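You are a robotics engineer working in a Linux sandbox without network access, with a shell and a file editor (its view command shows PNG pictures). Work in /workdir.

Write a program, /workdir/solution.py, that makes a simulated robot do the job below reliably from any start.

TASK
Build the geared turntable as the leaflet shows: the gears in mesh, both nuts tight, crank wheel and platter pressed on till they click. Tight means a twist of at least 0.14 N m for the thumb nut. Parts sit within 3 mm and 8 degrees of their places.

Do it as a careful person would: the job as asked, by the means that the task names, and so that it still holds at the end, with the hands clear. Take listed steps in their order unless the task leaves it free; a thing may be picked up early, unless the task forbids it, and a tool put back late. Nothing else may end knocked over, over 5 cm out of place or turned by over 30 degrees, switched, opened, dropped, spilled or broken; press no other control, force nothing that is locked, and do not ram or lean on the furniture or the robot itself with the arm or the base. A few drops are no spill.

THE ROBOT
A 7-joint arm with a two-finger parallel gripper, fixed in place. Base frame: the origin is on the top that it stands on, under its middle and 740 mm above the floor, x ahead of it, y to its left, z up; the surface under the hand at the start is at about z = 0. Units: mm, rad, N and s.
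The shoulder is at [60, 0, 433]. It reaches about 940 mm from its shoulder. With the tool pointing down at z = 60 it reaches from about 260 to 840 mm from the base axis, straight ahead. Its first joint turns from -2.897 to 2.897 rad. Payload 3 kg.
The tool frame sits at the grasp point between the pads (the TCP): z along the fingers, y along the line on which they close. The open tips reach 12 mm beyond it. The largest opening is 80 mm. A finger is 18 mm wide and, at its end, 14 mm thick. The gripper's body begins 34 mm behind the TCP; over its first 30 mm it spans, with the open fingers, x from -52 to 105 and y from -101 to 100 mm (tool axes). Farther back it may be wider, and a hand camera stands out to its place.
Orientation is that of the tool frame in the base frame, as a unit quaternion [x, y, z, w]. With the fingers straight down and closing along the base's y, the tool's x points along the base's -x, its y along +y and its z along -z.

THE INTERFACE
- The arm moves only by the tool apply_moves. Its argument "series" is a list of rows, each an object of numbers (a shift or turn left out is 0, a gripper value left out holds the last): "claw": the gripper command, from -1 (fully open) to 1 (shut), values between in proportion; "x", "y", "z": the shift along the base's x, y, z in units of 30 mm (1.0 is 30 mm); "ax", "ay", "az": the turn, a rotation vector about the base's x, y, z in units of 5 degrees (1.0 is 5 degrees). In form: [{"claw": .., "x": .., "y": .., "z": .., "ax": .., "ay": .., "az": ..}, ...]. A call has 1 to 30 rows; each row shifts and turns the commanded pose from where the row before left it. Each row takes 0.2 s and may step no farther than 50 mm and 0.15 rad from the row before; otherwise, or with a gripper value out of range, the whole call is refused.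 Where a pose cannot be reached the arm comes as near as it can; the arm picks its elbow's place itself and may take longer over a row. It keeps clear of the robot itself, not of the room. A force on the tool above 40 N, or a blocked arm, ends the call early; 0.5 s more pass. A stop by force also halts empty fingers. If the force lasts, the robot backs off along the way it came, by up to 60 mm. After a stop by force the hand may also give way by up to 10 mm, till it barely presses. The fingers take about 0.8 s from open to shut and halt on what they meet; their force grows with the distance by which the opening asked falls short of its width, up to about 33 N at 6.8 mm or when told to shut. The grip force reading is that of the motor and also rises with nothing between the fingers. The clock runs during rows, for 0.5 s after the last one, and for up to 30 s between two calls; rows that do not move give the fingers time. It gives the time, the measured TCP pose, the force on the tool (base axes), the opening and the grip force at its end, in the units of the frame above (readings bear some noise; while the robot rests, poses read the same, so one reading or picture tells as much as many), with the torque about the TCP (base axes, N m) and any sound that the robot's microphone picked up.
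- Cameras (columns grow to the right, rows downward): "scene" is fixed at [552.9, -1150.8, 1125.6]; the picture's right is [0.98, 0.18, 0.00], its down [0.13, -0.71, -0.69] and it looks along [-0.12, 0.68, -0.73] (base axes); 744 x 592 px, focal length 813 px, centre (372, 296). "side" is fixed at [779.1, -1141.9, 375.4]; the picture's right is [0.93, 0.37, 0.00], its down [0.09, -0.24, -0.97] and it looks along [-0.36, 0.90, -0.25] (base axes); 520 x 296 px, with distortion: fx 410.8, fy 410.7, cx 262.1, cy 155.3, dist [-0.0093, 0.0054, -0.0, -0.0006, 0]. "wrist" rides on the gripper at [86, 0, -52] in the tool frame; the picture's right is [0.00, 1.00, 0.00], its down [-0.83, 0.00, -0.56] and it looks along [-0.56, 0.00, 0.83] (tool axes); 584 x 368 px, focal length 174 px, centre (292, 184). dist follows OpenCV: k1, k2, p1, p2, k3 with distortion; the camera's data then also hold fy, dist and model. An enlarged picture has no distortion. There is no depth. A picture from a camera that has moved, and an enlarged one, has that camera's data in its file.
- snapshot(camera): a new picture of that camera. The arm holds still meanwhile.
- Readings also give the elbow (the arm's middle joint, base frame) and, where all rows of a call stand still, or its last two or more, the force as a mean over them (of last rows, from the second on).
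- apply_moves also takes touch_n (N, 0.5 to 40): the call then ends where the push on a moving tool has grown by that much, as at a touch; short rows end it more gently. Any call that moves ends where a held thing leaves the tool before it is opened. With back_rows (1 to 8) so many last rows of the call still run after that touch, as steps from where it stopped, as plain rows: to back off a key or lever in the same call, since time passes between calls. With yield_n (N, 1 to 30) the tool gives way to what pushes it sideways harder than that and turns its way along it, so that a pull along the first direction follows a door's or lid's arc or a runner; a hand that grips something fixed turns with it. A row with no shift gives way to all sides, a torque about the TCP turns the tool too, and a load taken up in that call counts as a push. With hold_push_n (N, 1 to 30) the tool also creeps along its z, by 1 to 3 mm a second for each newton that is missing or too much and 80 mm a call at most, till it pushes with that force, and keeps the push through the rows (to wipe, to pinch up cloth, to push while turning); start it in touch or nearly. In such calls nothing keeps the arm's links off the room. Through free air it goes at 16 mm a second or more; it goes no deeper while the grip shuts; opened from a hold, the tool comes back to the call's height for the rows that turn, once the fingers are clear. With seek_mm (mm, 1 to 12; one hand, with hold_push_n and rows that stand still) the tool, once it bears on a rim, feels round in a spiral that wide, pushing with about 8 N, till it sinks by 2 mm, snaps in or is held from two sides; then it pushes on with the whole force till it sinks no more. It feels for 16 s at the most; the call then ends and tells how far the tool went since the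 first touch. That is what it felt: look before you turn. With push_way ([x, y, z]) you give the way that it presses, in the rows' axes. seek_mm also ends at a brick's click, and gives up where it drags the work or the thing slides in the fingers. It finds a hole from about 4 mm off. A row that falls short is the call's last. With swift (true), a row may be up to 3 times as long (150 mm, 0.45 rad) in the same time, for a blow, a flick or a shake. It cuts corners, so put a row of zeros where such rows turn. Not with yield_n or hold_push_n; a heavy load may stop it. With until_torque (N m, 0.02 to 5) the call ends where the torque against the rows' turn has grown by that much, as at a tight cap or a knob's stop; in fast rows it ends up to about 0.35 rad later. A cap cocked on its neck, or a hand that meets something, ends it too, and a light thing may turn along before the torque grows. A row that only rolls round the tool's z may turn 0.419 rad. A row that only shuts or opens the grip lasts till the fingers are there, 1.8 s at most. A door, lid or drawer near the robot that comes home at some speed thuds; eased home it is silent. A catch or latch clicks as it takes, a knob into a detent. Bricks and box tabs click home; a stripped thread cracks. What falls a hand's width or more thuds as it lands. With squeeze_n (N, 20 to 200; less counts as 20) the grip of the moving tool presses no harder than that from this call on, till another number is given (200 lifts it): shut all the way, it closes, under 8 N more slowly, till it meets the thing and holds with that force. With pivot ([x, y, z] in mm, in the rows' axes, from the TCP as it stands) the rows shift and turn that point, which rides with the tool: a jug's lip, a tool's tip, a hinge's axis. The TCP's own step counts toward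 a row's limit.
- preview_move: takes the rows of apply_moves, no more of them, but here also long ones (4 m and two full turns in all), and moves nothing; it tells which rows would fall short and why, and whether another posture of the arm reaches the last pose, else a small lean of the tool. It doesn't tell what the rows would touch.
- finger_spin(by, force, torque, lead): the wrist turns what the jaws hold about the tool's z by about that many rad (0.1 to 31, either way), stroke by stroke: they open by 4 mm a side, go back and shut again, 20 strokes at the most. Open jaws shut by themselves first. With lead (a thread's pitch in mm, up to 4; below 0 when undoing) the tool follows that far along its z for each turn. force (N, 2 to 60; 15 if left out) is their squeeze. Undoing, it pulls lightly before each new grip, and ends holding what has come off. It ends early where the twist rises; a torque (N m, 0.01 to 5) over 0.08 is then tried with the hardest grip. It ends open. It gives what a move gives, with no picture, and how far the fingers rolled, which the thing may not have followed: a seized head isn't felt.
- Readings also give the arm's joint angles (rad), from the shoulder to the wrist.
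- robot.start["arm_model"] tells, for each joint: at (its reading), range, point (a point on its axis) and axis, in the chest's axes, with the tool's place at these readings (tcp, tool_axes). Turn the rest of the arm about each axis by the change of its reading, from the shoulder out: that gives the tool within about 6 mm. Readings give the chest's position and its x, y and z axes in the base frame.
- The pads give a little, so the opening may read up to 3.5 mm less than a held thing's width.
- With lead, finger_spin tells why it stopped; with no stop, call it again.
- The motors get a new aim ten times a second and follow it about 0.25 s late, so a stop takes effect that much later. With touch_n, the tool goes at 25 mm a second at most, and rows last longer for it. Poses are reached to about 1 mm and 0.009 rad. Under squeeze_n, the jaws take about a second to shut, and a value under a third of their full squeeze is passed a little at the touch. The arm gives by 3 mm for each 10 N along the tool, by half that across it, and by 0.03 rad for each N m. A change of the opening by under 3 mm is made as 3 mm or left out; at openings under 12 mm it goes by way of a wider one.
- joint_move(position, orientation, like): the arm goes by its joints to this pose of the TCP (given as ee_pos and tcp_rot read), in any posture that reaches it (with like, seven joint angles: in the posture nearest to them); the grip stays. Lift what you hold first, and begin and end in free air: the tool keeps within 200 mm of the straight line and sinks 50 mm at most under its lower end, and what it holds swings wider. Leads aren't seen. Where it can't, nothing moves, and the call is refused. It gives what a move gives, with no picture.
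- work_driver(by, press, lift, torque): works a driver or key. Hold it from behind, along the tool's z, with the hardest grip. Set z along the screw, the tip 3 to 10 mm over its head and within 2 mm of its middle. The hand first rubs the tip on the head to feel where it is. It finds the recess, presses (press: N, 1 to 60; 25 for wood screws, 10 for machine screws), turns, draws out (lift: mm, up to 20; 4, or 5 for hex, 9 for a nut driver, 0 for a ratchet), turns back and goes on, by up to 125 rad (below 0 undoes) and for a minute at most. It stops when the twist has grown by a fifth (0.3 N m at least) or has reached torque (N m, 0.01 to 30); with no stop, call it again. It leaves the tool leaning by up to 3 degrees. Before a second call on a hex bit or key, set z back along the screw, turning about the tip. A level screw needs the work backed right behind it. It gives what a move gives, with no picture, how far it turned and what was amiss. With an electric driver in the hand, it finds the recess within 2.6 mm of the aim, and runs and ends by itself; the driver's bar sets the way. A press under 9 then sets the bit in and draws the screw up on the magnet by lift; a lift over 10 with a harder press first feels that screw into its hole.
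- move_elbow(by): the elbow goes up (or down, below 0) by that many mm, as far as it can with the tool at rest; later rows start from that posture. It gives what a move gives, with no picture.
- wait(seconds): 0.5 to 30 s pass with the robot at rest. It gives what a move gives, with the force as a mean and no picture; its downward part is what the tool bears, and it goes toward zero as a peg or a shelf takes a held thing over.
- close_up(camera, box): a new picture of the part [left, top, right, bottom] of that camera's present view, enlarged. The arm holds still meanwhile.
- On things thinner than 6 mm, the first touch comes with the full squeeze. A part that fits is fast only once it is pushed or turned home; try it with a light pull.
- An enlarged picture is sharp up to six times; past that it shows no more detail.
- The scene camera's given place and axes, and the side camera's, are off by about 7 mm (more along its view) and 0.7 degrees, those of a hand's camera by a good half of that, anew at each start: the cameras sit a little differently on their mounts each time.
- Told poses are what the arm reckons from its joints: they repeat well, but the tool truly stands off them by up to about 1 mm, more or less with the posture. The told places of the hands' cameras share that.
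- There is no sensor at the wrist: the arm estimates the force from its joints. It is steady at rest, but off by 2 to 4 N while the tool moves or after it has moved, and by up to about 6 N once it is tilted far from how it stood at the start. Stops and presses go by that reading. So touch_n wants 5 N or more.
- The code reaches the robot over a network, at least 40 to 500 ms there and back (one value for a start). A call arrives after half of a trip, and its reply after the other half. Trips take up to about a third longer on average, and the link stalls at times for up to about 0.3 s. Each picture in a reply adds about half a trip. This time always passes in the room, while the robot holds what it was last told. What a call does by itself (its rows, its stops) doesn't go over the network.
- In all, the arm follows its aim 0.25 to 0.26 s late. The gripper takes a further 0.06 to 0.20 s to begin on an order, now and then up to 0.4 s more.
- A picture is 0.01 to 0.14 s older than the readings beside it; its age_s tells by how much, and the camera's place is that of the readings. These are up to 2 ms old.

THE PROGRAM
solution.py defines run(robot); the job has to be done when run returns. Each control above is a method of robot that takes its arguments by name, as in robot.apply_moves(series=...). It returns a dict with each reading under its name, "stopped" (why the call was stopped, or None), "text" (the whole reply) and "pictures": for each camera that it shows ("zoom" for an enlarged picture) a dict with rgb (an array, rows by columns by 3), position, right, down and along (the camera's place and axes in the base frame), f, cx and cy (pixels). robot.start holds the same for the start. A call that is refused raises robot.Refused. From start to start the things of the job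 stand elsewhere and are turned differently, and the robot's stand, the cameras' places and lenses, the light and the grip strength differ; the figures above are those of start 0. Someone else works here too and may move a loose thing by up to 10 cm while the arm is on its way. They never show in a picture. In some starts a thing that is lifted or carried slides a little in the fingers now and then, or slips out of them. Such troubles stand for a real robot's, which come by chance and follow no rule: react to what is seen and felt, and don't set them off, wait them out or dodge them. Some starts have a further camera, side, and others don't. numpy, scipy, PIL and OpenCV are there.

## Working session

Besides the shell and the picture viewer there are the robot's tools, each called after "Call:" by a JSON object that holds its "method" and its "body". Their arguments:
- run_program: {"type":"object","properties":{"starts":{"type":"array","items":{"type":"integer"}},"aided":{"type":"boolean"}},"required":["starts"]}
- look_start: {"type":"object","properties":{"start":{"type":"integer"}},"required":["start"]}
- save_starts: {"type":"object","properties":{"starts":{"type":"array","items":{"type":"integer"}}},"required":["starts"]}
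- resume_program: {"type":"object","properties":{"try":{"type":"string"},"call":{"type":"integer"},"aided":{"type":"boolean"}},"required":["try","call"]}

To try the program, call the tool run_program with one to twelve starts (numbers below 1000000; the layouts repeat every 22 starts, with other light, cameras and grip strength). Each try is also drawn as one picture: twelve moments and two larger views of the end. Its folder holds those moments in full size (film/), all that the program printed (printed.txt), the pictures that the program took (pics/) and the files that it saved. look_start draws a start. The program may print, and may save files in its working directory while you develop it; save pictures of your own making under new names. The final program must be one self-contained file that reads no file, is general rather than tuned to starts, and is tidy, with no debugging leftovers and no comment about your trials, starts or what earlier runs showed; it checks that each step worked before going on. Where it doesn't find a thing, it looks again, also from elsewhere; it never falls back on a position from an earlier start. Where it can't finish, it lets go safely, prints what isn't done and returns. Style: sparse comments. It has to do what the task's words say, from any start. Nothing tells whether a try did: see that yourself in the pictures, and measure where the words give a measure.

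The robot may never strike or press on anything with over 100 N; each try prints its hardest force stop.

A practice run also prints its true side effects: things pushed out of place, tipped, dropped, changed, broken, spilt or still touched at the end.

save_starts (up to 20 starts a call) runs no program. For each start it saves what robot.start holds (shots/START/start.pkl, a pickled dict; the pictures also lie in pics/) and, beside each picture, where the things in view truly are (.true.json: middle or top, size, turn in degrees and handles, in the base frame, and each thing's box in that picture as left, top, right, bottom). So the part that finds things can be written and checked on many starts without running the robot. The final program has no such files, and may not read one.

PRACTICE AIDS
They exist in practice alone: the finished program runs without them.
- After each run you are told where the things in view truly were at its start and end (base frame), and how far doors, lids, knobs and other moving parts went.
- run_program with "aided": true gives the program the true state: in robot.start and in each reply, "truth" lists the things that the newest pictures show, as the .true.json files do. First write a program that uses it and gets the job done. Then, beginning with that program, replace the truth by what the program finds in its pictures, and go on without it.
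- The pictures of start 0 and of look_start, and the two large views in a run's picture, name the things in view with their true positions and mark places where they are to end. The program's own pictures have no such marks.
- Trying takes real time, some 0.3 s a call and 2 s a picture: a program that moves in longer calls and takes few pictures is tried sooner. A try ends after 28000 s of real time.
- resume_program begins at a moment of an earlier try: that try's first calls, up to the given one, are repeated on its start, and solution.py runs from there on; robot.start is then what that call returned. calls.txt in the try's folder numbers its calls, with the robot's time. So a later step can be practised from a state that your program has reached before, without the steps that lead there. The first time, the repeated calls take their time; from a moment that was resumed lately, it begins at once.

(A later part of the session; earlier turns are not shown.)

```bash
cd /workdir; ls; wc -l src/*.py dev/*.py; cat src/a_core.py
```

```text
dev
pics
runs
shots
solution.py
src
start0
   235 src/a_core.py
   197 src/b_view.py
   193 src/c_parts.py
   189 src/d_site.py
   126 src/e_plan.py
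   264 src/f_bench.py
   238 src/g_build.py
     5 dev/build.py
    43 dev/collect.py
    28 dev/data.py
    19 dev/exp1.py
    29 dev/exp2.py
     5 dev/exp3.py
    22 dev/exp4.py
    24 dev/exp5.py
     7 dev/keep.py
    18 dev/leaf.py
  1442 dev/lib.py
    16 dev/m1.py
    56 dev/m2.py
    39 dev/m3.py
     9 dev/main1.py
    31 dev/main2.py
    15 dev/sheet.py
     8 dev/st.py
     9 dev/state.py
    19 dev/t1.py
    18 dev/t10.py
    11 dev/t11.py
    17 dev/t12.py
    41 dev/t13.py
    13 dev/t14.py
    11 dev/t15.py
    17 dev/t2.py
    18 dev/t3.py
     7 dev/t4.py
    17 dev/t5.py
    17 dev/t6.py
    14 dev/t7.py
    13 dev/t8.py
    35 dev/t9.py
    59 dev/trace.py
    51 dev/vis0.py
  3645 total
"""Builds the geared turntable in the order of the leaflet. Units: mm, rad, N."""
import itertools
from dataclasses import dataclass

import cv2
import numpy as np
from scipy.optimize import least_squares
from scipy.spatial.transform import Rotation

PI = np.pi
DEG = PI / 180
UP = np.array([0.0, 0.0, 1.0])
FLIP = np.diag([1.0, -1.0, -1.0])
SHOULDER = np.array([60.0, 0.0, 433.0])
TIP = 12.0
LEAST_STRETCH, MOST_STRETCH = 216.0, 716.0


class Trouble(Exception):
    """A step did not work."""


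def norm(v, axis=None):
    return np.linalg.norm(v, axis=axis)


def unit(v):
    return np.asarray(v, float) / norm(v)


def wrap(angle, period=2 * PI):
    return (angle + period / 2) % period - period / 2


def turn(vector):
    return Rotation.from_rotvec(vector).as_matrix()


def turn_of(matrix):
    return Rotation.from_matrix(matrix).as_rotvec()


def about_z(angle):
    c, s = np.cos(angle), np.sin(angle)
    return np.array([[c, -s, 0], [s, c, 0], [0, 0, 1.0]])


def level(angle):
    return np.array([np.cos(angle), np.sin(angle), 0.0])


def bearing_of(v):
    return np.arctan2(v[1], v[0])


def at_height(p, z):
    return np.array([p[0], p[1], z], float)


def swing(a, b):
    """The shortest turn from direction a to direction b."""
    axis = np.cross(a, b)
    s = norm(axis)
    if s < 1e-9:
        return np.zeros(3) if np.dot(a, b) > 0 else PI * unit(np.cross(a, [0.6, 0.8, 0.1]))
    return axis / s * np.arctan2(s, np.dot(a, b))


def azimuth(p):
    return bearing_of(p - SHOULDER)


def tool_axes(heading, lean=0.0):
    """Fingers down, camera side towards heading; a positive lean raises the camera side."""
    return about_z(heading) @ FLIP @ turn([0, lean, 0])


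def split(R):
    tilt = swing(-UP, R[:, 2])
    return bearing_of(turn(-tilt) @ R[:, 0]), tilt


def wrist_roll(p, heading):
    """How far the wrist is rolled from where the camera faces the robot."""
    return wrap(heading - azimuth(p) - 225 * DEG) + 45 * DEG


@dataclass
class Pose:
    p: np.ndarray
    R: np.ndarray

    def __call__(self, points):
        return np.asarray(points, float) @ self.R.T + self.p

    def local(self, points):
        return (np.asarray(points, float) - self.p) @ self.R

    def __matmul__(self, other):
        return Pose(self(other.p), self.R @ other.R)

    def inverse(self):
        return Pose(-self.p @ self.R, self.R.T)

    def shifted(self, by):
        return Pose(self.p + by, self.R)

    def raised_to(self, z):
        return Pose(at_height(self.p, z), self.R)

    @property
    def yaw(self):
        return bearing_of(self.R[:, 0])

    @property
    def tilt(self):
        return np.arccos(np.clip(self.R[2, 2], -1, 1))


def flat_pose(x, y, z, yaw):
    return Pose(np.array([x, y, z], float), about_z(yaw))


def outward(p):
    return level(azimuth(p))


def wrist_centre(pose):
    z = pose.R[:, 2]
    return pose.p - 210 * z - 88 * unit(outward(pose.p) - z * (z @ outward(pose.p)))


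def stretch(pose):
    """The distance from the shoulder to the wrist, which the elbow's range bounds."""
    return norm(wrist_centre(pose) - SHOULDER)


def within_reach(pose):
    """The pose, pushed away from the robot as far as the folded elbow needs."""
    while stretch(pose) < LEAST_STRETCH:
        pose = pose.shifted(outward(pose.p) * 0.5)
    return pose


def between(a, b, shares):
    """Tool poses on the way from a to b: round the robot, and rolled the way that the wrist allows."""
    (h0, t0), (h1, t1) = split(a.R), split(b.R)
    sweep = wrap(azimuth(b.p) - azimuth(a.p))
    roll = wrap(h1 - h0)
    if abs(roll) > 25 * DEG or abs(sweep) > 10 * DEG:
        roll = sweep + wrist_roll(b.p, h1) - wrist_roll(a.p, h0)
    end, t1 = SHOULDER + about_z(-sweep) @ (b.p - SHOULDER), about_z(-sweep) @ t1
    return [within_reach(Pose(SHOULDER + about_z(s * sweep) @ (a.p + s * (end - a.p) - SHOULDER),
                              turn(about_z(s * sweep) @ (t0 + s * (t1 - t0))) @ tool_axes(h0 + s * roll)))
            for s in shares]


class Arm:
    """Keeps track of the commanded and the measured pose."""

    def __init__(self, robot):
        self.robot = robot
        self.heard = ""
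        self.read(robot.start)
        self.aim = self.pose

    def read(self, reply):
        self.reply = reply
        self.pose = Pose(np.array(reply["ee_pos"], float), Rotation.from_quat(reply["tcp_rot"]).as_matrix())
        self.force = np.array(reply.get("mean force", reply["wrist_force"]), float)
        self.width = reply["gripper_width"]
        self.stopped = reply["stopped"]
        self.heard += str(reply.get("heard", ""))

    def call(self, name, **options):
        try:
            self.read(getattr(self.robot, name)(**options))
        except self.robot.Refused as refusal:
            raise Trouble(f"{name} was refused ({refusal})") from refusal
        return self.reply

    def rows(self, poses):
        """The rows through these poses, rounded as the controller rounds them, and where they end."""
        rows, at = [], self.aim
        for pose in poses:
            shift, twist = (pose.p - at.p).round(1), turn_of(pose.R @ at.R.T).round(3)
            rows.append(dict(zip(("x", "y", "z", "ax", "ay", "az"), np.r_[shift / 30, twist / (5 * DEG)].tolist())))
            at = Pose(at.p + shift, turn(twist) @ at.R)
        return rows, at

    def follow(self, poses, rest=0, **options):
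        """Runs through the poses, one a row. Returns False where the arm was stopped on the way."""
        poses = list(poses) + [poses[-1]] * rest
        for k in range(0, len(poses), 30):
            start, chunk = self.aim, poses[k:k + 30]
            rows, end = self.rows(chunk)
            self.call("apply_moves", series=rows, **options)
            self.aim = end
            if self.stopped or "hold_push_n" in options or "yield_n" in options:
                self.aim = self.pose
            if self.stopped and "on the row's line" in self.stopped and norm(chunk[-1].p - start.p) > 1e-6:
                way = unit(chunk[-1].p - start.p)
                self.aim = Pose(start.p + way * ((self.pose.p - start.p) @ way), start.R)
            if self.stopped:
                return False
        return True

    def line(self, goal, speed=170.0, rest=0, **options):
        way = between(self.aim, goal, np.linspace(0, 1, 13))
        need = max(max(norm(b.p - a.p) / (0.2 * speed), norm(turn_of(b.R @ a.R.T)) / 0.135) for a, b in zip(way, way[1:]))
        count = max(1, int(np.ceil(12 * need)))
        paces = np.r_[0.4, np.ones(count - 1), 0.6, 0.2] if count > 1 and speed > 30 else np.ones(count)
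        return self.follow(between(self.aim, goal, np.cumsum(paces) / paces.sum()), rest, **options)

    def settle(self, goal, within=0.35, tries=4):
        """Closes the loop on the measured pose."""
        for _ in range(tries):
            shift, twist = goal.p - self.pose.p, turn_of(goal.R @ self.pose.R.T)
            if norm(shift[:2]) < within and abs(shift[2]) < 2 * within and norm(twist) < 0.006:
                break
            if norm(shift) > 12 or norm(twist) > 0.12:
                raise Trouble("the arm does not get to its aim")
            gain = 1.0 if norm(shift) > 1.5 else 0.6
            self.follow([Pose(self.aim.p + gain * shift, turn(twist * 0.7) @ self.aim.R)], rest=2)
        self.aim = goal

    def open_to(self, width):
        self.call("apply_moves", series=[{"claw": float(np.clip(1 - width / 40, -1, 1))}])

    def reaches(self, goals):
        poses = [pose for a, b in zip([self.aim] + goals, goals) for pose in between(a, b, np.arange(1, 6) / 5)]
        try:
            return "every row is in reach" in self.robot.preview_move(series=self.rows(poses)[0])["text"]
        except self.robot.Refused:
            return False
```

```bash
cd /workdir; cat src/b_view.py src/c_parts.py
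```

```text
# ---------------------------------------------------------------- pictures

WRIST_MOUNT = Pose(np.array([86.3, 0.0, -52.0]),
                   np.array([[0, -0.8271, -0.5621], [1, 0, 0], [0, -0.5621, 0.8271]]))


class View:
    """A picture with the pose of its camera (axes: right, down, along)."""

    def __init__(self, picture, camera, tool=None, width=80.0):
        self.rgb = picture["rgb"]
        self.f = picture["f"]
        self.centre = np.array([picture["cx"], picture["cy"]]) - 0.5
        self.size = np.array(self.rgb.shape[1::-1])
        self.camera, self.tool, self.width = camera, tool, width
        self.smooth = cv2.GaussianBlur(self.rgb.astype(np.float32), (0, 0), 0.8)
        self.tone = 20 * np.sqrt(self.smooth + 6)

    def project(self, points):
        d = self.camera.local(points)
        return d[..., :2] / np.maximum(d[..., 2:], 1.0) * self.f + self.centre

    def on_plane(self, pixels, z):
        uv = (np.asarray(pixels, float) - self.centre) / self.f
        ray = np.concatenate([uv, np.ones(uv.shape[:-1] + (1,))], -1) @ self.camera.R.T
        return self.camera.p + ray * ((z - self.camera.p[2]) / np.minimum(ray[..., 2:], -0.02))

    def shows(self, points, margin=0):
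        uv = self.project(points)
        return np.all((uv >= margin) & (uv <= self.size - 1 - margin), axis=-1)

    def scale(self, point):
        """Pixels per mm at that point."""
        return self.f / max(self.camera.local(point)[2], 1.0)


def sample(image, pixels):
    """Values of an image at any array of pixel places; zero outside."""
    flat = pixels.reshape(-1, 2).astype(np.float32)
    grid = np.pad(flat, ((0, -len(flat) % 1024), (0, 0))).reshape(-1, 1024, 2)
    values = cv2.remap(image, grid[..., 0], grid[..., 1], cv2.INTER_LINEAR)
    return values.reshape((-1,) + image.shape[2:])[:len(flat)].reshape(pixels.shape[:-1] + image.shape[2:])


def fixed_view(picture):
    u, _, vt = np.linalg.svd(np.array([picture[k] for k in ("right", "down", "along")]).T)
    return View(picture, Pose(np.array(picture["position"], float), u @ vt))


def tints(view):
    """Per pixel: red over green, blue over green and brightness, all as logarithms."""
    r, g, b = np.log(view.smooth + 10).transpose(2, 0, 1)
    return np.dstack([r - g, b - g, (r + g + b) / 3])


def wood_tint(tint):
    """The tint of the table top: the commonest of the wooden ones."""
    t = tint[::3, ::3].reshape(-1, 3)
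    wooden = t[(t[:, 0] - t[:, 1] > 0.24) & (t[:, 0] - t[:, 1] < 0.85) & (t[:, 0] > 0) & (t[:, 0] < 0.4) & (t[:, 2] > 3.9)]
    if len(wooden) < 50:
        return np.array([0.15, -0.27, 5.1])
    middle = np.median(wooden, axis=0)
    for _ in range(3):
        near = wooden[norm((wooden - middle) * [1, 1, 0.2], axis=1) < 0.1]
        middle = np.median(near, axis=0) if len(near) else middle
    return middle


def ramp(x, low, high):
    return np.clip((x - low) / (high - low), 0, 1).astype(np.float32)


def colours(view):
    """Soft masks of the kit's colours, judged against the table top in the same picture."""
    if not hasattr(view, "masks"):
        tint = tints(view)
        u, v, light = (tint - wood_tint(tint)).transpose(2, 0, 1)
        red = ramp(u, 0.14, 0.3) * ramp(u + v, 0.08, 0.28)
        green = ramp(u, -0.3, -0.5) * ramp(v, 0.3, 0.15)
        blue = ramp(v, 0.42, 0.62)
        gold = ramp(v, -0.16, -0.32) * (1 - red) * (1 - green)
        plain = (1 - red) * (1 - green) * (1 - blue) * (1 - gold)
        neutral = plain * np.maximum(ramp(light, -0.6, -0.95), ramp(v - u, 0.17, 0.3))
        view.masks = dict(red=red, green=green, blue=blue, gold=gold, neutral=neutral, wood=plain - neutral)
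    return view.masks


class Eyes:
    """Takes pictures; the hand camera's mount is corrected once it has been calibrated."""

    def __init__(self, robot, arm):
        self.robot, self.arm = robot, arm
        self.mount = WRIST_MOUNT
        self.wrist = View(robot.start["pictures"]["wrist"], None)
        self.fixed = {name: fixed_view(p) for name, p in robot.start["pictures"].items() if name != "wrist"}

    def enlarge(self, name, whole, points):
        low, high = np.zeros(2), whole.size
        if points is not None:
            uv = whole.project(points) + 0.5
            low, high = np.clip(uv.min(0), 0, whole.size), np.clip(uv.max(0), 0, whole.size)
            half = np.maximum(high - low, whole.size / 6) / 2
            middle = np.clip((low + high) / 2, half, whole.size - half)
            low, high = middle - half, middle + half
        box = [int(round(v)) for v in (*low, *high)]
        return self.robot.close_up(camera=name, box=box)["pictures"]["zoom"]

    def look(self, points=None):
        """A picture from the hand that holds these points."""
        self.wrist.camera = self.arm.pose @ self.mount
        return View(self.enlarge("wrist", self.wrist, points), self.wrist.camera, self.arm.pose, self.arm.width)

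    def look_from(self, name, points=None):
        return fixed_view(self.enlarge(name, self.fixed[name], points))


def box_around(p, radius, low, high):
    return np.array([(p[0] + radius * np.cos(a), p[1] + radius * np.sin(a), z)
                     for a in np.arange(8) * PI / 4 for z in (low, high)])


# ---------------------------------------------------------------- edges

def circle(radius, z, x=0.0, count=None):
    """Edge samples: each row holds a point and the edge's direction there."""
    a = np.linspace(0, 2 * PI, count or int(np.clip(5 * radius, 16, 72)), endpoint=False)
    c, s, o = np.cos(a), np.sin(a), np.zeros_like(a)
    return np.stack([x + radius * c, radius * s, z + o, -s, c, o], 1)


def polygon(corners, step, corner=1.5):
    rows = []
    for a, b in zip(corners, np.roll(corners, -1, 0)):
        length = norm(b - a)
        inset = min(0.25, corner / length)
        count = int(max(1, round(length / step)))
        rows += [np.r_[a + s * (b - a), unit(b - a)] for s in (np.linspace(inset, 1 - inset, count) if count > 1 else [0.5])]
    return np.array(rows)


def rectangle(middle, a, b, step, corner=1.5):
    return polygon(middle + np.array([(-a, -b, 0), (a, -b, 0), (a, b, 0), (-a, b, 0)]), step, corner)


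def moved(edges, pose):
    return np.hstack([pose(edges[:, :3]), edges[:, 3:] @ pose.R.T])


def image_edges(view, edges):
    """Pixel places and unit normals of edge samples."""
    uv = view.project(edges[..., :3])
    t = view.project(edges[..., :3] + 0.05 * edges[..., 3:]) - uv
    t /= np.maximum(norm(t, axis=-1)[..., None], 1e-9)
    return uv, np.stack([t[..., 1], -t[..., 0]], -1)


def grain(view):
    if not hasattr(view, "noise"):
        view.noise = float(np.median(norm(np.diff(view.tone[::2], axis=1), axis=2))) + 0.15
    return view.noise


def nearest_edges(view, edges, reach):
    """Searches across each edge sample; gives the places found, the normals and which ones are sound."""
    uv, n = image_edges(view, edges)
    offsets = np.arange(-reach - 1, reach + 1.01, 0.5)
    line = uv[:, None] + n[:, None] * offsets[None, :, None]
    profile = sum(sample(view.tone, line + k * n[:, None, ::-1] * (1, -1)) for k in (-1.5, 0, 1.5)) / 3
    slope, offsets = norm(profile[:, 2:] - profile[:, :-2], axis=2), offsets[1:-1]
    peak = (slope[:, 1:-1] >= slope[:, :-2]) & (slope[:, 1:-1] > slope[:, 2:])
    merit = np.sqrt(slope[:, 1:-1]) * peak * np.exp(-0.5 * (offsets[1:-1] / reach) ** 2)
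    i, k = np.arange(len(uv)), np.argmax(merit, 1) + 1
    a, b, c = slope[i, k - 1], slope[i, k], slope[i, k + 1]
    offset = offsets[k] + 0.25 * np.clip((a - c) / np.minimum(a - 2 * b + c, -1e-6), -1, 1)
    sound = peak[i, k - 1] & (b > 2 * grain(view)) & view.shows(edges[:, :3], reach + 3)
    return uv + n * offset[:, None], n, sound


def ridges(view, blur):
    """Thin edges as a field of doubled angles, about 1 long on an edge and spread by blur pixels."""
    if not hasattr(view, "thin"):
        gx, gy = (cv2.Sobel(view.tone, cv2.CV_32F, *d, scale=0.125) for d in ((1, 0), (0, 1)))
        a, b = (cv2.GaussianBlur(v.sum(2), (0, 0), 0.7) for v in (gx * gx - gy * gy, 2 * gx * gy))
        power, angle = np.hypot(a, b), np.arctan2(b, a) / 2
        grid, step = np.dstack(np.meshgrid(*map(np.arange, view.size))), np.dstack([np.cos(angle), np.sin(angle)])
        crest = (power >= sample(power, grid + step)) & (power > sample(power, grid - step))
        view.thin = np.dstack([a, b]) * (crest / (power + (2 * grain(view)) ** 2))[..., None]
    return cv2.GaussianBlur(view.thin.astype(np.float32), (0, 0), blur) * 2.5 * blur


def agreement(view, field, edges, shifts=np.zeros((1, 3))):
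    """For each shift, how well the edge samples lie on edges of the picture (0 to about 1)."""
    nx, ny = image_edges(view, edges)[1].T
    found = sample(field, view.project(edges[None, :, :3] + shifts[:, None]))
    return np.clip(found[..., 0] * (nx * nx - ny * ny) + found[..., 1] * 2 * nx * ny, -0.3, 1).mean(1)


# ---------------------------------------------------------------- parts

@dataclass
class Grip:
    """Height of the TCP on the part, the part's width there, and the turns and offsets that are allowed."""
    z: float
    width: float
    turn: float = 0.0
    period: float = 0.0
    slides: tuple = (0,)
    shifts: tuple = (0,)
    cost: float = 0.0


@dataclass(eq=False)
class Kind:
    """Solids are upright cylinders (x, radius, low, high); walls are those whose sides show as edges."""
    name: str
    colour: str
    solids: list
    edges: np.ndarray
    walls: list
    period: float
    grips: list

    def __post_init__(self):
        self.height = max(high for _, _, _, high in self.solids)
        self.radius = max(abs(x) + r for x, r, _, _ in self.solids)
        self.hull = np.vstack([circle(r, z, x, 16)[:, :3] for x, r, *zs in self.solids for z in zs])


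def teeth(count, z, phase=0.0):
    tip, root = count + 2.0, count - 2.4
    flanks = [(count - 1.4, 1.45, -0.05), (count + 0.8, 1.0, -0.4)] if count > 12 else [(10.7, 1.2, 0.1), (13.0, 0.9, -0.42)]
    tooth = [(r, s * half, z, *unit([1, s * slant, 0])) for r, half, slant in flanks for s in (-1, 1)]
    tooth = np.vstack([tooth, [tip, 0, z, 0, 1, 0], circle(root, z, count=2 * count)[1]])
    return np.vstack([moved(tooth, flat_pose(0, 0, 0, phase + 2 * PI * k / count)) for k in range(count)])


def hexagon(top):
    def corners(radius, z):
        return np.array([at_height(radius * level(a), z) for a in (np.arange(6) + 0.5) * PI / 3])
    return polygon(corners(4.6, top), 1.5)


def tube(name, colour, radius, bore, height, grip_z):
    body = [(0, radius, 0, height)]
    return Kind(name, colour, body, np.vstack([circle(radius, height), circle(bore, height)]), body, 0,
                [Grip(grip_z, 2 * radius, slides=(0, -3, 3))])


WIDE_SLIDES = (0, -6, 6, -11, 11, -15, 15)
WHEEL_GRIP = Grip(13.5, 51.6, 7.5 * DEG, 15 * DEG, WIDE_SLIDES, cost=12)
BEARING = tube("thrust bearing", "neutral", 9.5, 4.2, 7, 13.3)
SHORT_SPACER = tube("short spacer", "neutral", 7, 4.2, 16, 18)
LONG_SPACER = tube("long spacer", "green", 7, 4.2, 25, 23.5)
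PILLAR = tube("pillar", "neutral", 7, 3.3, 35, 30)
NUT = Kind("thumb nut", "gold", [(0, 7.5, 0, 2), (0, 9.6, 2, 11)], np.vstack([circle(9.53, 11), circle(3.3, 11)]),
           [(0, 9.7, 2, 11)], 0, [Grip(13.7, 19.4, slides=(0, -3, 3))])
DRIVE_GEAR = Kind("drive gear", "red", [(0, 14, 0, 8), (0, 7, 8, 36), (0, 5.3, 36, 47)],
                  np.vstack([teeth(12, 8), hexagon(47)]), [(0, 7, 8, 36)], 60 * DEG, [Grip(32, 14)])
DOUBLE_GEAR = Kind("double gear", "gold", [(0, 26, 0, 8), (0, 14, 8, 17)],
                   np.vstack([teeth(24, 8), teeth(12, 17, 22.5 * DEG), circle(4.2, 17)]), [],
                   30 * DEG, [Grip(21.5, 27.2, 7.5 * DEG, 30 * DEG), WHEEL_GRIP])
PLATTER_GEAR = Kind("platter gear", "blue", [(0, 26, 0, 8), (0, 7, 8, 18), (0, 5.3, 18, 29)],
                    np.vstack([teeth(24, 8), hexagon(29)]), [(0, 7, 8, 18)], 60 * DEG, [Grip(21.5, 14), WHEEL_GRIP])
CRANK = Kind("crank wheel", "red", [(0, 10, 0, 12), (0, 23.6, 12, 20), (16, 4.5, 20, 39)],
             circle(23.5, 20), [(16, 4.5, 20, 38)], 2 * PI, [Grip(22, 48, slides=WIDE_SLIDES)])
PLATTER = Kind("platter", "blue", [(0, 10, 0, 12), (0, 28.6, 12, 19.4), (0, 26, 19, 20)],
               np.vstack([circle(28.5, 19.4), circle(26, 20)]), [], 0, [Grip(22, 58, slides=WIDE_SLIDES)])
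BRIDGE_HOLES = [(s * x, r) for x, r in ((18.25, 4.5), (54.75, 7.6), (92.75, 3.5)) for s in (-1, 1)]
BRIDGE = Kind("bridge", "neutral", [(x, 13, 0, 6) for x in np.linspace(-90, 90, 19)],
              np.vstack([rectangle(6 * UP, 103, 13, 6)] + [circle(r, 6, x, 16) for x, r in BRIDGE_HOLES]), [],
              PI, [Grip(11, 26, 0, PI, (0, -10, 10, -20, 20), (0, -7, 7, -14, 14))])
SMALL_KINDS = [BEARING, SHORT_SPACER, LONG_SPACER, PILLAR, NUT, DRIVE_GEAR, DOUBLE_GEAR, PLATTER_GEAR, CRANK, PLATTER]


@dataclass(eq=False)
class Thing:
    kind: Kind
    pose: Pose
    merit: float = 0.0

    @property
    def middle(self):
        return self.pose(UP * self.kind.height / 2)

    def surround(self, margin):
        """Points that frame the thing in a picture."""
        return (self.pose(self.kind.hull)[:, None] + margin * np.vstack([np.eye(3), -np.eye(3)])).reshape(-1, 3)

    def distance(self, points):
        """How far each point is outside the thing; below zero inside."""
        p, solids = self.pose.local(points)[..., None, :], np.array(self.kind.solids, float)
        sideways = np.hypot(p[..., 0] - solids[:, 0], p[..., 1]) - solids[:, 1]
        return np.maximum(sideways, np.maximum(solids[:, 2] - p[..., 2], p[..., 2] - solids[:, 3])).min(-1)


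def in_hand_shape(points, width):
    """Which points (tool axes) lie within the fingers or the gripper's body."""
    x, y, z = abs(points[..., 0]), abs(points[..., 1]) - width / 2, points[..., 2]
    out = np.clip(-0.7 * (z + 5), 0, 12)
    return ((x < 10.5) & (y > out - 0.5) & (y < 15.5 + out) & (z < TIP + 0.5)) | ((z < -33) & (x < 22))


def outline(view, thing, others=()):
    """The thing's edge samples, in its own axes, that the camera can see."""
    eye, rows = thing.pose.local(view.camera.p), [thing.kind.edges]
    for x, radius, low, high in thing.kind.walls:
        way, span = eye[:2] - (x, 0), np.arange(low + 1.5, high - 1, 1.5)
        if norm(way) > 1.5 * radius:
            for side in (-1, 1):
                foot = radius * level(bearing_of(way) + side * np.arccos(radius / norm(way))) + (x, 0, 0)
                rows.append(np.array([np.r_[at_height(foot, z), UP] for z in span]).reshape(-1, 6))
            rows.append(circle(radius, low, x)[::2])
    edges = np.vstack(rows)
    points = thing.pose(edges[:, :3])
    ways = view.camera.p - points
    rays = points[:, None] + (ways / norm(ways, axis=1)[:, None])[:, None] * np.geomspace(0.8, 110, 36)[:, None]
    hidden = np.any([(other.distance(rays) < (-0.2 if other is thing else 0.5)).any(1) for other in (thing, *others)], 0)
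    if view.tool:
        hidden |= in_hand_shape(view.tool.local(rays), view.width).any(1)
    return edges[~hidden & view.shows(points, 4)]


def nudged(pose, change, frame):
    """The pose shifted and turned about its own origin, both along the axes of frame."""
    return Pose(pose.p + frame @ change[:3], turn(frame @ change[3:]) @ pose.R)


def grid_of(*axes):
    return np.array(list(itertools.product(*axes)), float)


def steps(half, step):
    return np.arange(-(half // step), half // step + 1) * step


def refine(views, thing, freedom, frame=np.eye(3), others=(), reaches=(1.2, 0.7, 0.4)):
    """Fits the pose to the edges nearby; freedom gives how far each of the six changes may be expected to go."""
    freedom, x = np.array(freedom, float), np.zeros(6)
    for reach in reaches:
        now, found = Thing(thing.kind, nudged(thing.pose, x * freedom, frame)), []
        for view in views:
            edges, scale = outline(view, now, others), view.scale(now.middle)
            if len(edges) > 5:
                places, normals, sound = nearest_edges(view, moved(edges, now.pose), max(2.0, reach * scale))
                found.append((view, edges[sound, :3], places[sound], normals[sound] / (0.5 + 0.08 * scale)))

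        def residuals(y):
            pose = nudged(thing.pose, y * freedom, frame)
            misses = np.concatenate([[0]] + [((view.project(pose(p)) - q) * n).sum(1) for view, p, q, n in found])
            return np.r_[np.sign(misses) * np.sqrt(np.log1p(misses ** 2)), y]
        x = least_squares(residuals, x, method="lm", max_nfev=120, ftol=1e-4).x
    fitted = Thing(thing.kind, nudged(thing.pose, x * freedom, frame))
    seen = [(view, moved(edges, fitted.pose)) for view in views for edges in [outline(view, fitted, others)] if len(edges)]
    total = sum(len(edges) * agreement(view, ridges(view, 1 + 0.08 * view.scale(fitted.middle)), edges)[0] for view, edges in seen)
    fitted.merit = total / max(sum(len(edges) for _, edges in seen), 0.3 * len(thing.kind.edges))
    return fitted


def match(view, thing, shifts, turns, freedom, frame=np.eye(3), others=()):
    """Tries all shifts and turns on the picture's edges, then refines the best few."""
    field, trials = ridges(view, max(1.0, 0.45 * view.scale(thing.middle))), []
    shifts = shifts @ frame.T
    for twist in turns:
        turned = Thing(thing.kind, nudged(thing.pose, np.r_[0, 0, 0, twist], frame))
        edges = outline(view, turned, others)
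        if len(edges) > 5:
            scores = agreement(view, field, moved(edges, turned.pose), shifts)
            for _ in range(2):
                best = np.argmax(scores)
                trials.append((scores[best], turned.pose.shifted(shifts[best])))
                scores[norm(shifts - shifts[best], axis=1) < 2] = -1
    trials.sort(key=lambda trial: -trial[0])
    fits = [refine([view], Thing(thing.kind, pose), freedom, frame, others)
            for score, pose in trials[:4] if score >= 0.8 * trials[0][0]]
    return max(fits, key=lambda fit: fit.merit, default=Thing(thing.kind, thing.pose))


def yaws_of(kind):
    """Turns about the axis that cover the part's symmetry."""
    step = {CRANK: 4 * DEG, DRIVE_GEAR: 4 * DEG}.get(kind, 2.5 * DEG)
    return grid_of([0], [0], np.arange(0, max(kind.period, step / 2), step))


def match_standing(view, thing, spread=7.0):
    """The exact place of a part that stands on the table."""
    shifts = grid_of(steps(spread, 0.8), steps(spread, 0.8), [0])
    turns = grid_of([0], [0], steps(4 * DEG, 0.4 * DEG)) if thing.kind is BRIDGE else yaws_of(thing.kind)
    return match(view, thing, shifts, turns, [3, 3, 0.1, 0, 0, 0.1 * (thing.kind.period > 0)])
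```

```bash
cd /workdir; cat src/d_site.py src/e_plan.py
```

```text
# ---------------------------------------------------------------- base and leaflet

PLATE_TOP = 10.0
MARKS = {"red": np.array([-54.75, -34.5, PLATE_TOP]), "blue": np.array([54.75, -34.5, PLATE_TOP])}


def patch(x0, x1, y0, y1, z, step):
    x, y = np.meshgrid(np.arange(x0 + step / 2, x1, step), np.arange(y0 + step / 2, y1, step))
    return np.stack([x.ravel(), y.ravel(), np.full(x.size, z)], 1)


def frame_around(a, b, z, step):
    """Points on the outline of a rectangle with half sides a and b."""
    x, y = np.arange(-a, a, step), np.arange(-b, b, step)
    return np.array([(u, s * b, z) for u in x for s in (-1, 1)] + [(s * a, u, z) for u in y for s in (-1, 1)], float)


def blobs(mask, least=4):
    """Pixel lists of the connected patches of a soft mask."""
    count, labels, stats, _ = cv2.connectedComponentsWithStats((mask > 0.5).astype(np.uint8))
    found = []
    for k in range(1, count):
        x, y, w, h, area = stats[k]
        if area >= least:
            found.append(np.argwhere(labels[y:y + h, x:x + w] == k)[:, ::-1] + (x, y))
    return found


def mark_places(view, colour):
    """Middles of the patches that have the size and shape of a mark on the plate."""
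    places = []
    for pixels in blobs(colours(view)[colour]):
        points = view.on_plane(pixels, PLATE_TOP)
        (x, y), sides, _ = cv2.minAreaRect(points[:, :2].astype(np.float32))
        if 18 < max(sides) < 40 and min(sides) < 13:
            places.append(np.array([x, y, PLATE_TOP]))
    return places


def find_base(view):
    """The base's pose, from its two marks on a dark plate that has table all round it."""
    masks = colours(view)
    plate, around = patch(-104, 104, -28, 34, PLATE_TOP, 8), frame_around(124, 54, 0, 8)
    best, best_score = None, 1.0
    for red, blue in itertools.product(mark_places(view, "red"), mark_places(view, "blue")):
        if abs(norm(blue - red) - 109.5) < 12:
            R = about_z(bearing_of(blue - red))
            pose = Pose(at_height((red + blue) / 2 + R @ [0, 34.5, 0], 0), R)
            score = sample(masks["neutral"], view.project(pose(plate))).mean() + sample(masks["wood"], view.project(pose(around))).mean()
            if score > best_score:
                best, best_score = pose, score
    return best


POSTS = [(-92.75, 63.8), (-54.75, 43.0), (-18.25, 55.0), (18.25, 55.0), (54.75, 43.0), (92.75, 63.8)]
MARK_EDGES = np.vstack([rectangle(middle, 15, 2.5, 2.0) for middle in MARKS.values()])
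TIP_EDGES = np.vstack([circle(2.0 if abs(x) > 90 else 2.5, z, x, 12) for x, z in POSTS])
PLATE_EDGES = rectangle(8.7 * UP, 111.5, 39.6, 5, corner=6)
BASE = Kind("base", "neutral",
            [(x, 3 if abs(x) > 90 else 4, PLATE_TOP, z) for x, z in POSTS] + [(x, 42, 0, 8.5) for x in steps(75, 25)],
            np.vstack([MARK_EDGES, TIP_EDGES, PLATE_EDGES]), [], 2 * PI, [])


def calibrate(views, base):
    """Solves for the hand camera's mount and the base's pose from several views of the base."""
    def unpack(x):
        mount = WRIST_MOUNT @ Pose(x[:3], turn(x[3:6]))
        for view in views:
            view.camera = view.tool @ mount
        return mount, flat_pose(*x[6:])

    def solve(misses, x):
        def residuals(y):
            return np.r_[misses(unpack(y)[1]), y[:3] / 8, y[3:6] / 0.015, y[8] / 3]
        return least_squares(residuals, x, loss="cauchy", f_scale=0.8, x_scale="jac").x

    x = np.r_[np.zeros(6), base.p, base.yaw]
    unpack(x)
    seen = [(view, MARKS[colour], view.project(place)) for view in views for colour in MARKS
            for place in mark_places(view, colour)
            if norm(place - base(MARKS[colour])) < 22 and view.shows(box_around(place, 17, 10, 10)[[0, 4, 8, 12]]).all()]
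    if len(seen) < 5:
        raise Trouble("the base's marks are not seen")
    x = solve(lambda pose: np.concatenate([(v.project(pose(p)) - uv) / 4 for v, p, uv in seen]), x)
    both = np.vstack([MARK_EDGES, TIP_EDGES])
    for model, reach in ((MARK_EDGES, 5), (MARK_EDGES, 3), (both, 4), (both, 2.5), (both, 2)):
        pose = unpack(x)[1]
        found = [nearest_edges(view, moved(model, pose), reach) for view in views]

        def misses(pose):
            points = pose(model[:, :3])
            return np.concatenate([((v.project(points) - q) * n).sum(1)[ok] for v, (q, n, ok) in zip(views, found)])
        x = solve(misses, x)
    mount, base = unpack(x)
    if np.median(abs(misses(base))) > 0.8 or norm(x[:3]) > 15:
        raise Trouble("the hand camera's calibration does not fit")
    return mount, base


BOARD_HALF, BOARD_RISE = 210.0, np.array([0.0, 0.454, 0.891])


def clear_of_hand(view, points):
    """Which points are in the picture and not behind the open fingers."""
    if view.tool is None:
        return view.shows(points)
    x, y, z = np.moveaxis(view.tool.local(points) - WRIST_MOUNT.p, -1, 0)
    return view.shows(points) & (z > 0) & ((x > -1.05 * z) | ((abs(y) < 0.5 * z) & (x > -2.5 * z)))


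def find_leaflet(views, base):
    """The middle of the board's lower edge: a pale border with table beside and in front of it."""
    def border(inset):
        foot = [(x, 0, 0) + inset * (BOARD_RISE if inset > 0 else np.array([0, 1, 0])) for x in np.arange(-200, 201, 20)]
        return np.array(foot + [(s * (BOARD_HALF - inset), 0, 0) + h * BOARD_RISE for s in (-1, 1) for h in range(10, 100, 12)])

    def merits(trials):
        c, s = np.cos(trials[:, 2:]), np.sin(trials[:, 2:])
        inner, outer = (base(np.dstack([trials[:, :1] + c * x - s * y, trials[:, 1:2] + s * x + c * y, z + 0 * c]))
                        for x, y, z in (border(5).T, border(-6).T))
        total, count = 0, 20
        for view in views:
            seen, wood = clear_of_hand(view, inner) & clear_of_hand(view, outer), colours(view)["wood"]
            step = sample(wood, view.project(outer)) - sample(wood, view.project(inner))
            total, count = total + (step * seen).sum(1), count + seen.sum(1)
        return total / count

    best = np.array([0, 230, 0])
    for trials in (grid_of(steps(260, 10), steps(90, 6), steps(24 * DEG, 2 * DEG)),
                   grid_of(steps(16, 2), steps(8, 1), steps(2 * DEG, 0.4 * DEG))):
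        scores = merits(best + trials)
        best = best + trials[scores > scores.max() - 0.01].mean(0)
    return base @ flat_pose(best[0], best[1], 0, best[2]) if scores.max() > 0.35 else None


def extent(points, way):
    along = points @ np.array([way, np.cross(UP, way)]).T
    return (along.max(0) + along.min(0)) / 2, along.max(0) - along.min(0)


def colour_fits(kind, share):
    if kind is PLATTER:
        return share["blue"] > 0.08 and share["neutral"] > 0.25
    return share[kind.colour] > 0.35


def sight(view, kind, pixels):
    """The pose in which the part's silhouette covers these pixels, and by how many mm it misses them."""
    floor = 12.0 if kind is BRIDGE else 0.0
    plane = floor + kind.height / 2
    points = view.on_plane(pixels, plane)
    place, yaw = at_height(points.mean(0), floor), 0.0
    way = unit(at_height(place - view.camera.p + 0.01, 0))
    hull = kind.hull[:64] if kind is CRANK else kind.hull
    if kind is BRIDGE:
        way = np.linalg.svd(points - points.mean(0), full_matrices=False)[2][0]
        yaw = bearing_of(way)
    middle, size = extent(points, way)
    for _ in range(2):
        model_middle, model_size = extent(view.on_plane(view.project(flat_pose(*place, yaw)(hull)), plane), way)
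        place = place + (middle - model_middle) @ np.array([way, np.cross(UP, way)])
    return flat_pose(*place, yaw), abs(size - model_size) * (0.6, 1)


def sightings(view):
    """Patches on the table that have the colour and the size of a part."""
    masks, found = colours(view), []
    layers = [masks[k] for k in ("red", "green", "blue", "gold", "neutral")] + [1 - masks["wood"]]
    for pixels in (pixels for layer in layers for pixels in blobs(layer, 8)):
        place = view.on_plane(pixels.mean(0), 10)
        scale, span = view.scale(place), np.ptp(view.on_plane(pixels, 10), axis=0).max()
        if not 9 < span < 230 or place[2] > 11 or pixels.min() < 1 or (pixels.max(0) > view.size - 2).any():
            continue
        rim = cv2.convexHull(pixels.astype(np.int32))[:, 0]
        inside = np.zeros(view.size[::-1], np.uint8)
        cv2.fillConvexPoly(inside, rim, 1)
        gap = cv2.distanceTransform(1 - inside, cv2.DIST_L2, 3)
        around = masks["wood"][(gap > 1 + 1.5 * scale) & (gap < 3 + 5 * scale)].mean()
        share = {k: mask[inside > 0].mean() for k, mask in masks.items()}
        for kind in SMALL_KINDS + [BRIDGE]:
            if around > 0.5 and colour_fits(kind, share):
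                pose, miss = sight(view, kind, pixels)
                slack = 3.0 + 1.5 / scale + 0.12 * kind.radius + 6 * (kind is BRIDGE)
                merit = around * np.exp(-0.5 * (norm(miss) / slack) ** 2)
                if merit > 0.07 and clear_of_hand(view, pose.p):
                    found.append(Thing(kind, pose, merit))
    return sorted(found, key=lambda thing: -thing.merit)


# ---------------------------------------------------------------- keeping clear

def slab(xs, ys, zs, pad=0.0):
    return np.array([(x, y, z, pad) for x in xs for y in ys for z in zs], float)


BODY = np.vstack([slab(np.linspace(-19, 19, 5), np.linspace(-94, 94, 21), [-34]),
                  slab([-21, 0, 21], np.linspace(-101, 101, 21), [-46]),
                  slab([-26, 0, 26], [-102, -50, 50, 102], [-70, -100, -130]),
                  slab([-52, -42, -30], [-16, 0, 16], [-44, -60, -80]),
                  slab([96], [-13, 0, 13], [-50]), slab([75, 109], [-13, 13], [-63, -72]),
                  slab([50], [0], [-84], 8), slab([0], [0], [-130], 46), slab([0], [0], [-175, -215], 62)])


def finger_points(width):
    rows = []
    for z in (12, 6, 0, -6, -14, -23):
        across = width / 2 + np.array([0, 7, 14.5]) + max(0, -0.7 * (z + 6))
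        rows.append(slab([-9, 0, 9], np.r_[across, -across], [z]))
    return np.vstack(rows)


def arm_points(pose):
    """The gripper's body, the wrist and the forearm as points with a padding each."""
    wrist = wrist_centre(pose)
    forearm = wrist + np.array([0, 70, 140, 210])[:, None] * unit(SHOULDER + 120 * UP - wrist)
    return np.vstack([np.c_[pose(BODY[:, :3]), BODY[:, 3]], np.c_[forearm, np.full(4, 65)]])


class Room:
    """What is known to stand on the table."""

    def __init__(self):
        self.base = self.leaflet = self.rest = None
        self.loose, self.built = [], []

    def move_base(self, pose):
        for thing in self.built:
            thing.pose = pose @ self.base.pose.inverse() @ thing.pose
        self.base = Thing(BASE, pose)

    def things(self, *but):
        return [t for t in [self.base, self.rest] + self.built + self.loose if t and t not in but]

    def distance(self, points, but=()):
        x, y, z = points.T
        nearest = np.max([x - 146, y - 216, -120 - y, z - 102, 66 - z], 0)
        if self.leaflet:
            x, y, z = self.leaflet.local(points).T
            board = np.max([abs(x) - BOARD_HALF, z * BOARD_RISE[1] - y * BOARD_RISE[2], y - 195, z - 265], 0)
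            nearest = np.minimum(nearest, board - 6)
        for thing in self.things(*but):
            close = norm(points - thing.middle, axis=1) < thing.kind.radius + thing.kind.height + 90
            nearest[close] = np.minimum(nearest[close], thing.distance(points[close]))
        return nearest

    def clearance(self, poses, width, target=None, held=None):
        """The least gap on the way; the fingers and what they hold may be close to the target."""
        arm = np.vstack([arm_points(pose) for pose in poses])
        ends = finger_points(width)[:, :3]
        if held:
            ends = np.vstack([ends, held.pose(held.kind.hull)])
        gaps = np.minimum(self.distance(arm[:, :3]), arm[:, 2]) - arm[:, 3] - 2
        return min(gaps.min(), self.distance(np.vstack([pose(ends) for pose in poses]), [target]).min())


REST = Kind("rest", "neutral", [(x, 26, 0, 12) for x in (-54, 54)], np.zeros((0, 6)), [], PI, [])
STANDOFF = 78.0


def backed(pose, by):
    return within_reach(pose.shifted(-by * pose.R[:, 2]))


def rolls_well(pose):
    return -103 * DEG < wrist_roll(pose.p, split(pose.R)[0]) < 193 * DEG


@dataclass
class Grasp:
    pose: Pose
    grip: Grip
    opening: float
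    plain: bool

    @property
    def way(self):
        return between(backed(self.pose, STANDOFF), self.pose, [0, 0.3, 0.5, 0.65, 0.8, 0.9, 1])


def grasp_on(thing, grip, heading, lean=0.0, slide=0.0, shift=0.0):
    """The lowest corner of the fingers goes where the tips belong; slide is along the pads, shift across them."""
    R = tool_axes(heading, lean)
    corner = -np.clip(lean / (20 * DEG), -1, 1) * (5 if grip.z < 15 else 2)
    height = max(thing.pose.p[2] + grip.z - TIP, 1.3) + (9 - abs(corner)) * abs(np.sin(lean))
    anchor = at_height(thing.pose.p + slide * level(heading) + shift * R[:, 1], height)
    plain = lean == 0 and grip.cost == 0 and (abs(slide) < 4 or thing.kind is BRIDGE)
    return Grasp(Pose(anchor - R @ [corner, 0, TIP], R), grip, min(80.0, grip.width + 13 + 2 * abs(shift)), plain)


def grasps(room, thing, now):
    """Grasps that keep clear of everything, the plainest first."""
    radial, roll_now, found = azimuth(thing.pose.p), wrist_roll(now.p, split(now.R)[0]), []
    for grip in thing.kind.grips:
        first = thing.pose.yaw + grip.turn if grip.period else split(now.R)[0]
        for heading, lean, slide, shift in itertools.product(
                first + np.arange(0, 2 * PI - 0.01, grip.period or 15 * DEG), steps(40, 5) * DEG, grip.slides, grip.shifts):
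            grasp = grasp_on(thing, grip, heading, lean, slide, shift)
            roll, reach = wrist_roll(grasp.pose.p, heading), stretch(grasp.pose)
            if -103 * DEG < roll < 193 * DEG and LEAST_STRETCH + 1 < reach < MOST_STRETCH:
                cost = grip.cost + 5 * (not grasp.plain) + abs(lean) / (4 * DEG) + (abs(slide) + abs(shift)) / 2
                found.append((cost + abs(roll - roll_now) + max(0, reach - 708) / 2, grasp))
    ranked = []
    for cost, grasp in sorted(found, key=lambda entry: entry[0]):
        while ranked and ranked[0][0] <= cost:
            yield ranked.pop(0)[1]
        if room.clearance([grasp.pose], grasp.opening, thing) > 0:
            way, held = grasp.way, Thing(thing.kind, grasp.pose.inverse() @ thing.pose)
            gap = min(room.clearance(way, grasp.opening, thing), room.clearance(way[:-3], grasp.grip.width, thing, held))
            bent = norm(way[0].p - grasp.pose([0, 0, -STANDOFF]))
            if gap > 0:
                ranked.append((cost + bent / 8 + 0.2 * max(0, 9 - gap) ** 2, grasp))
                ranked.sort(key=lambda entry: entry[0])
    yield from (grasp for _, grasp in ranked)
```

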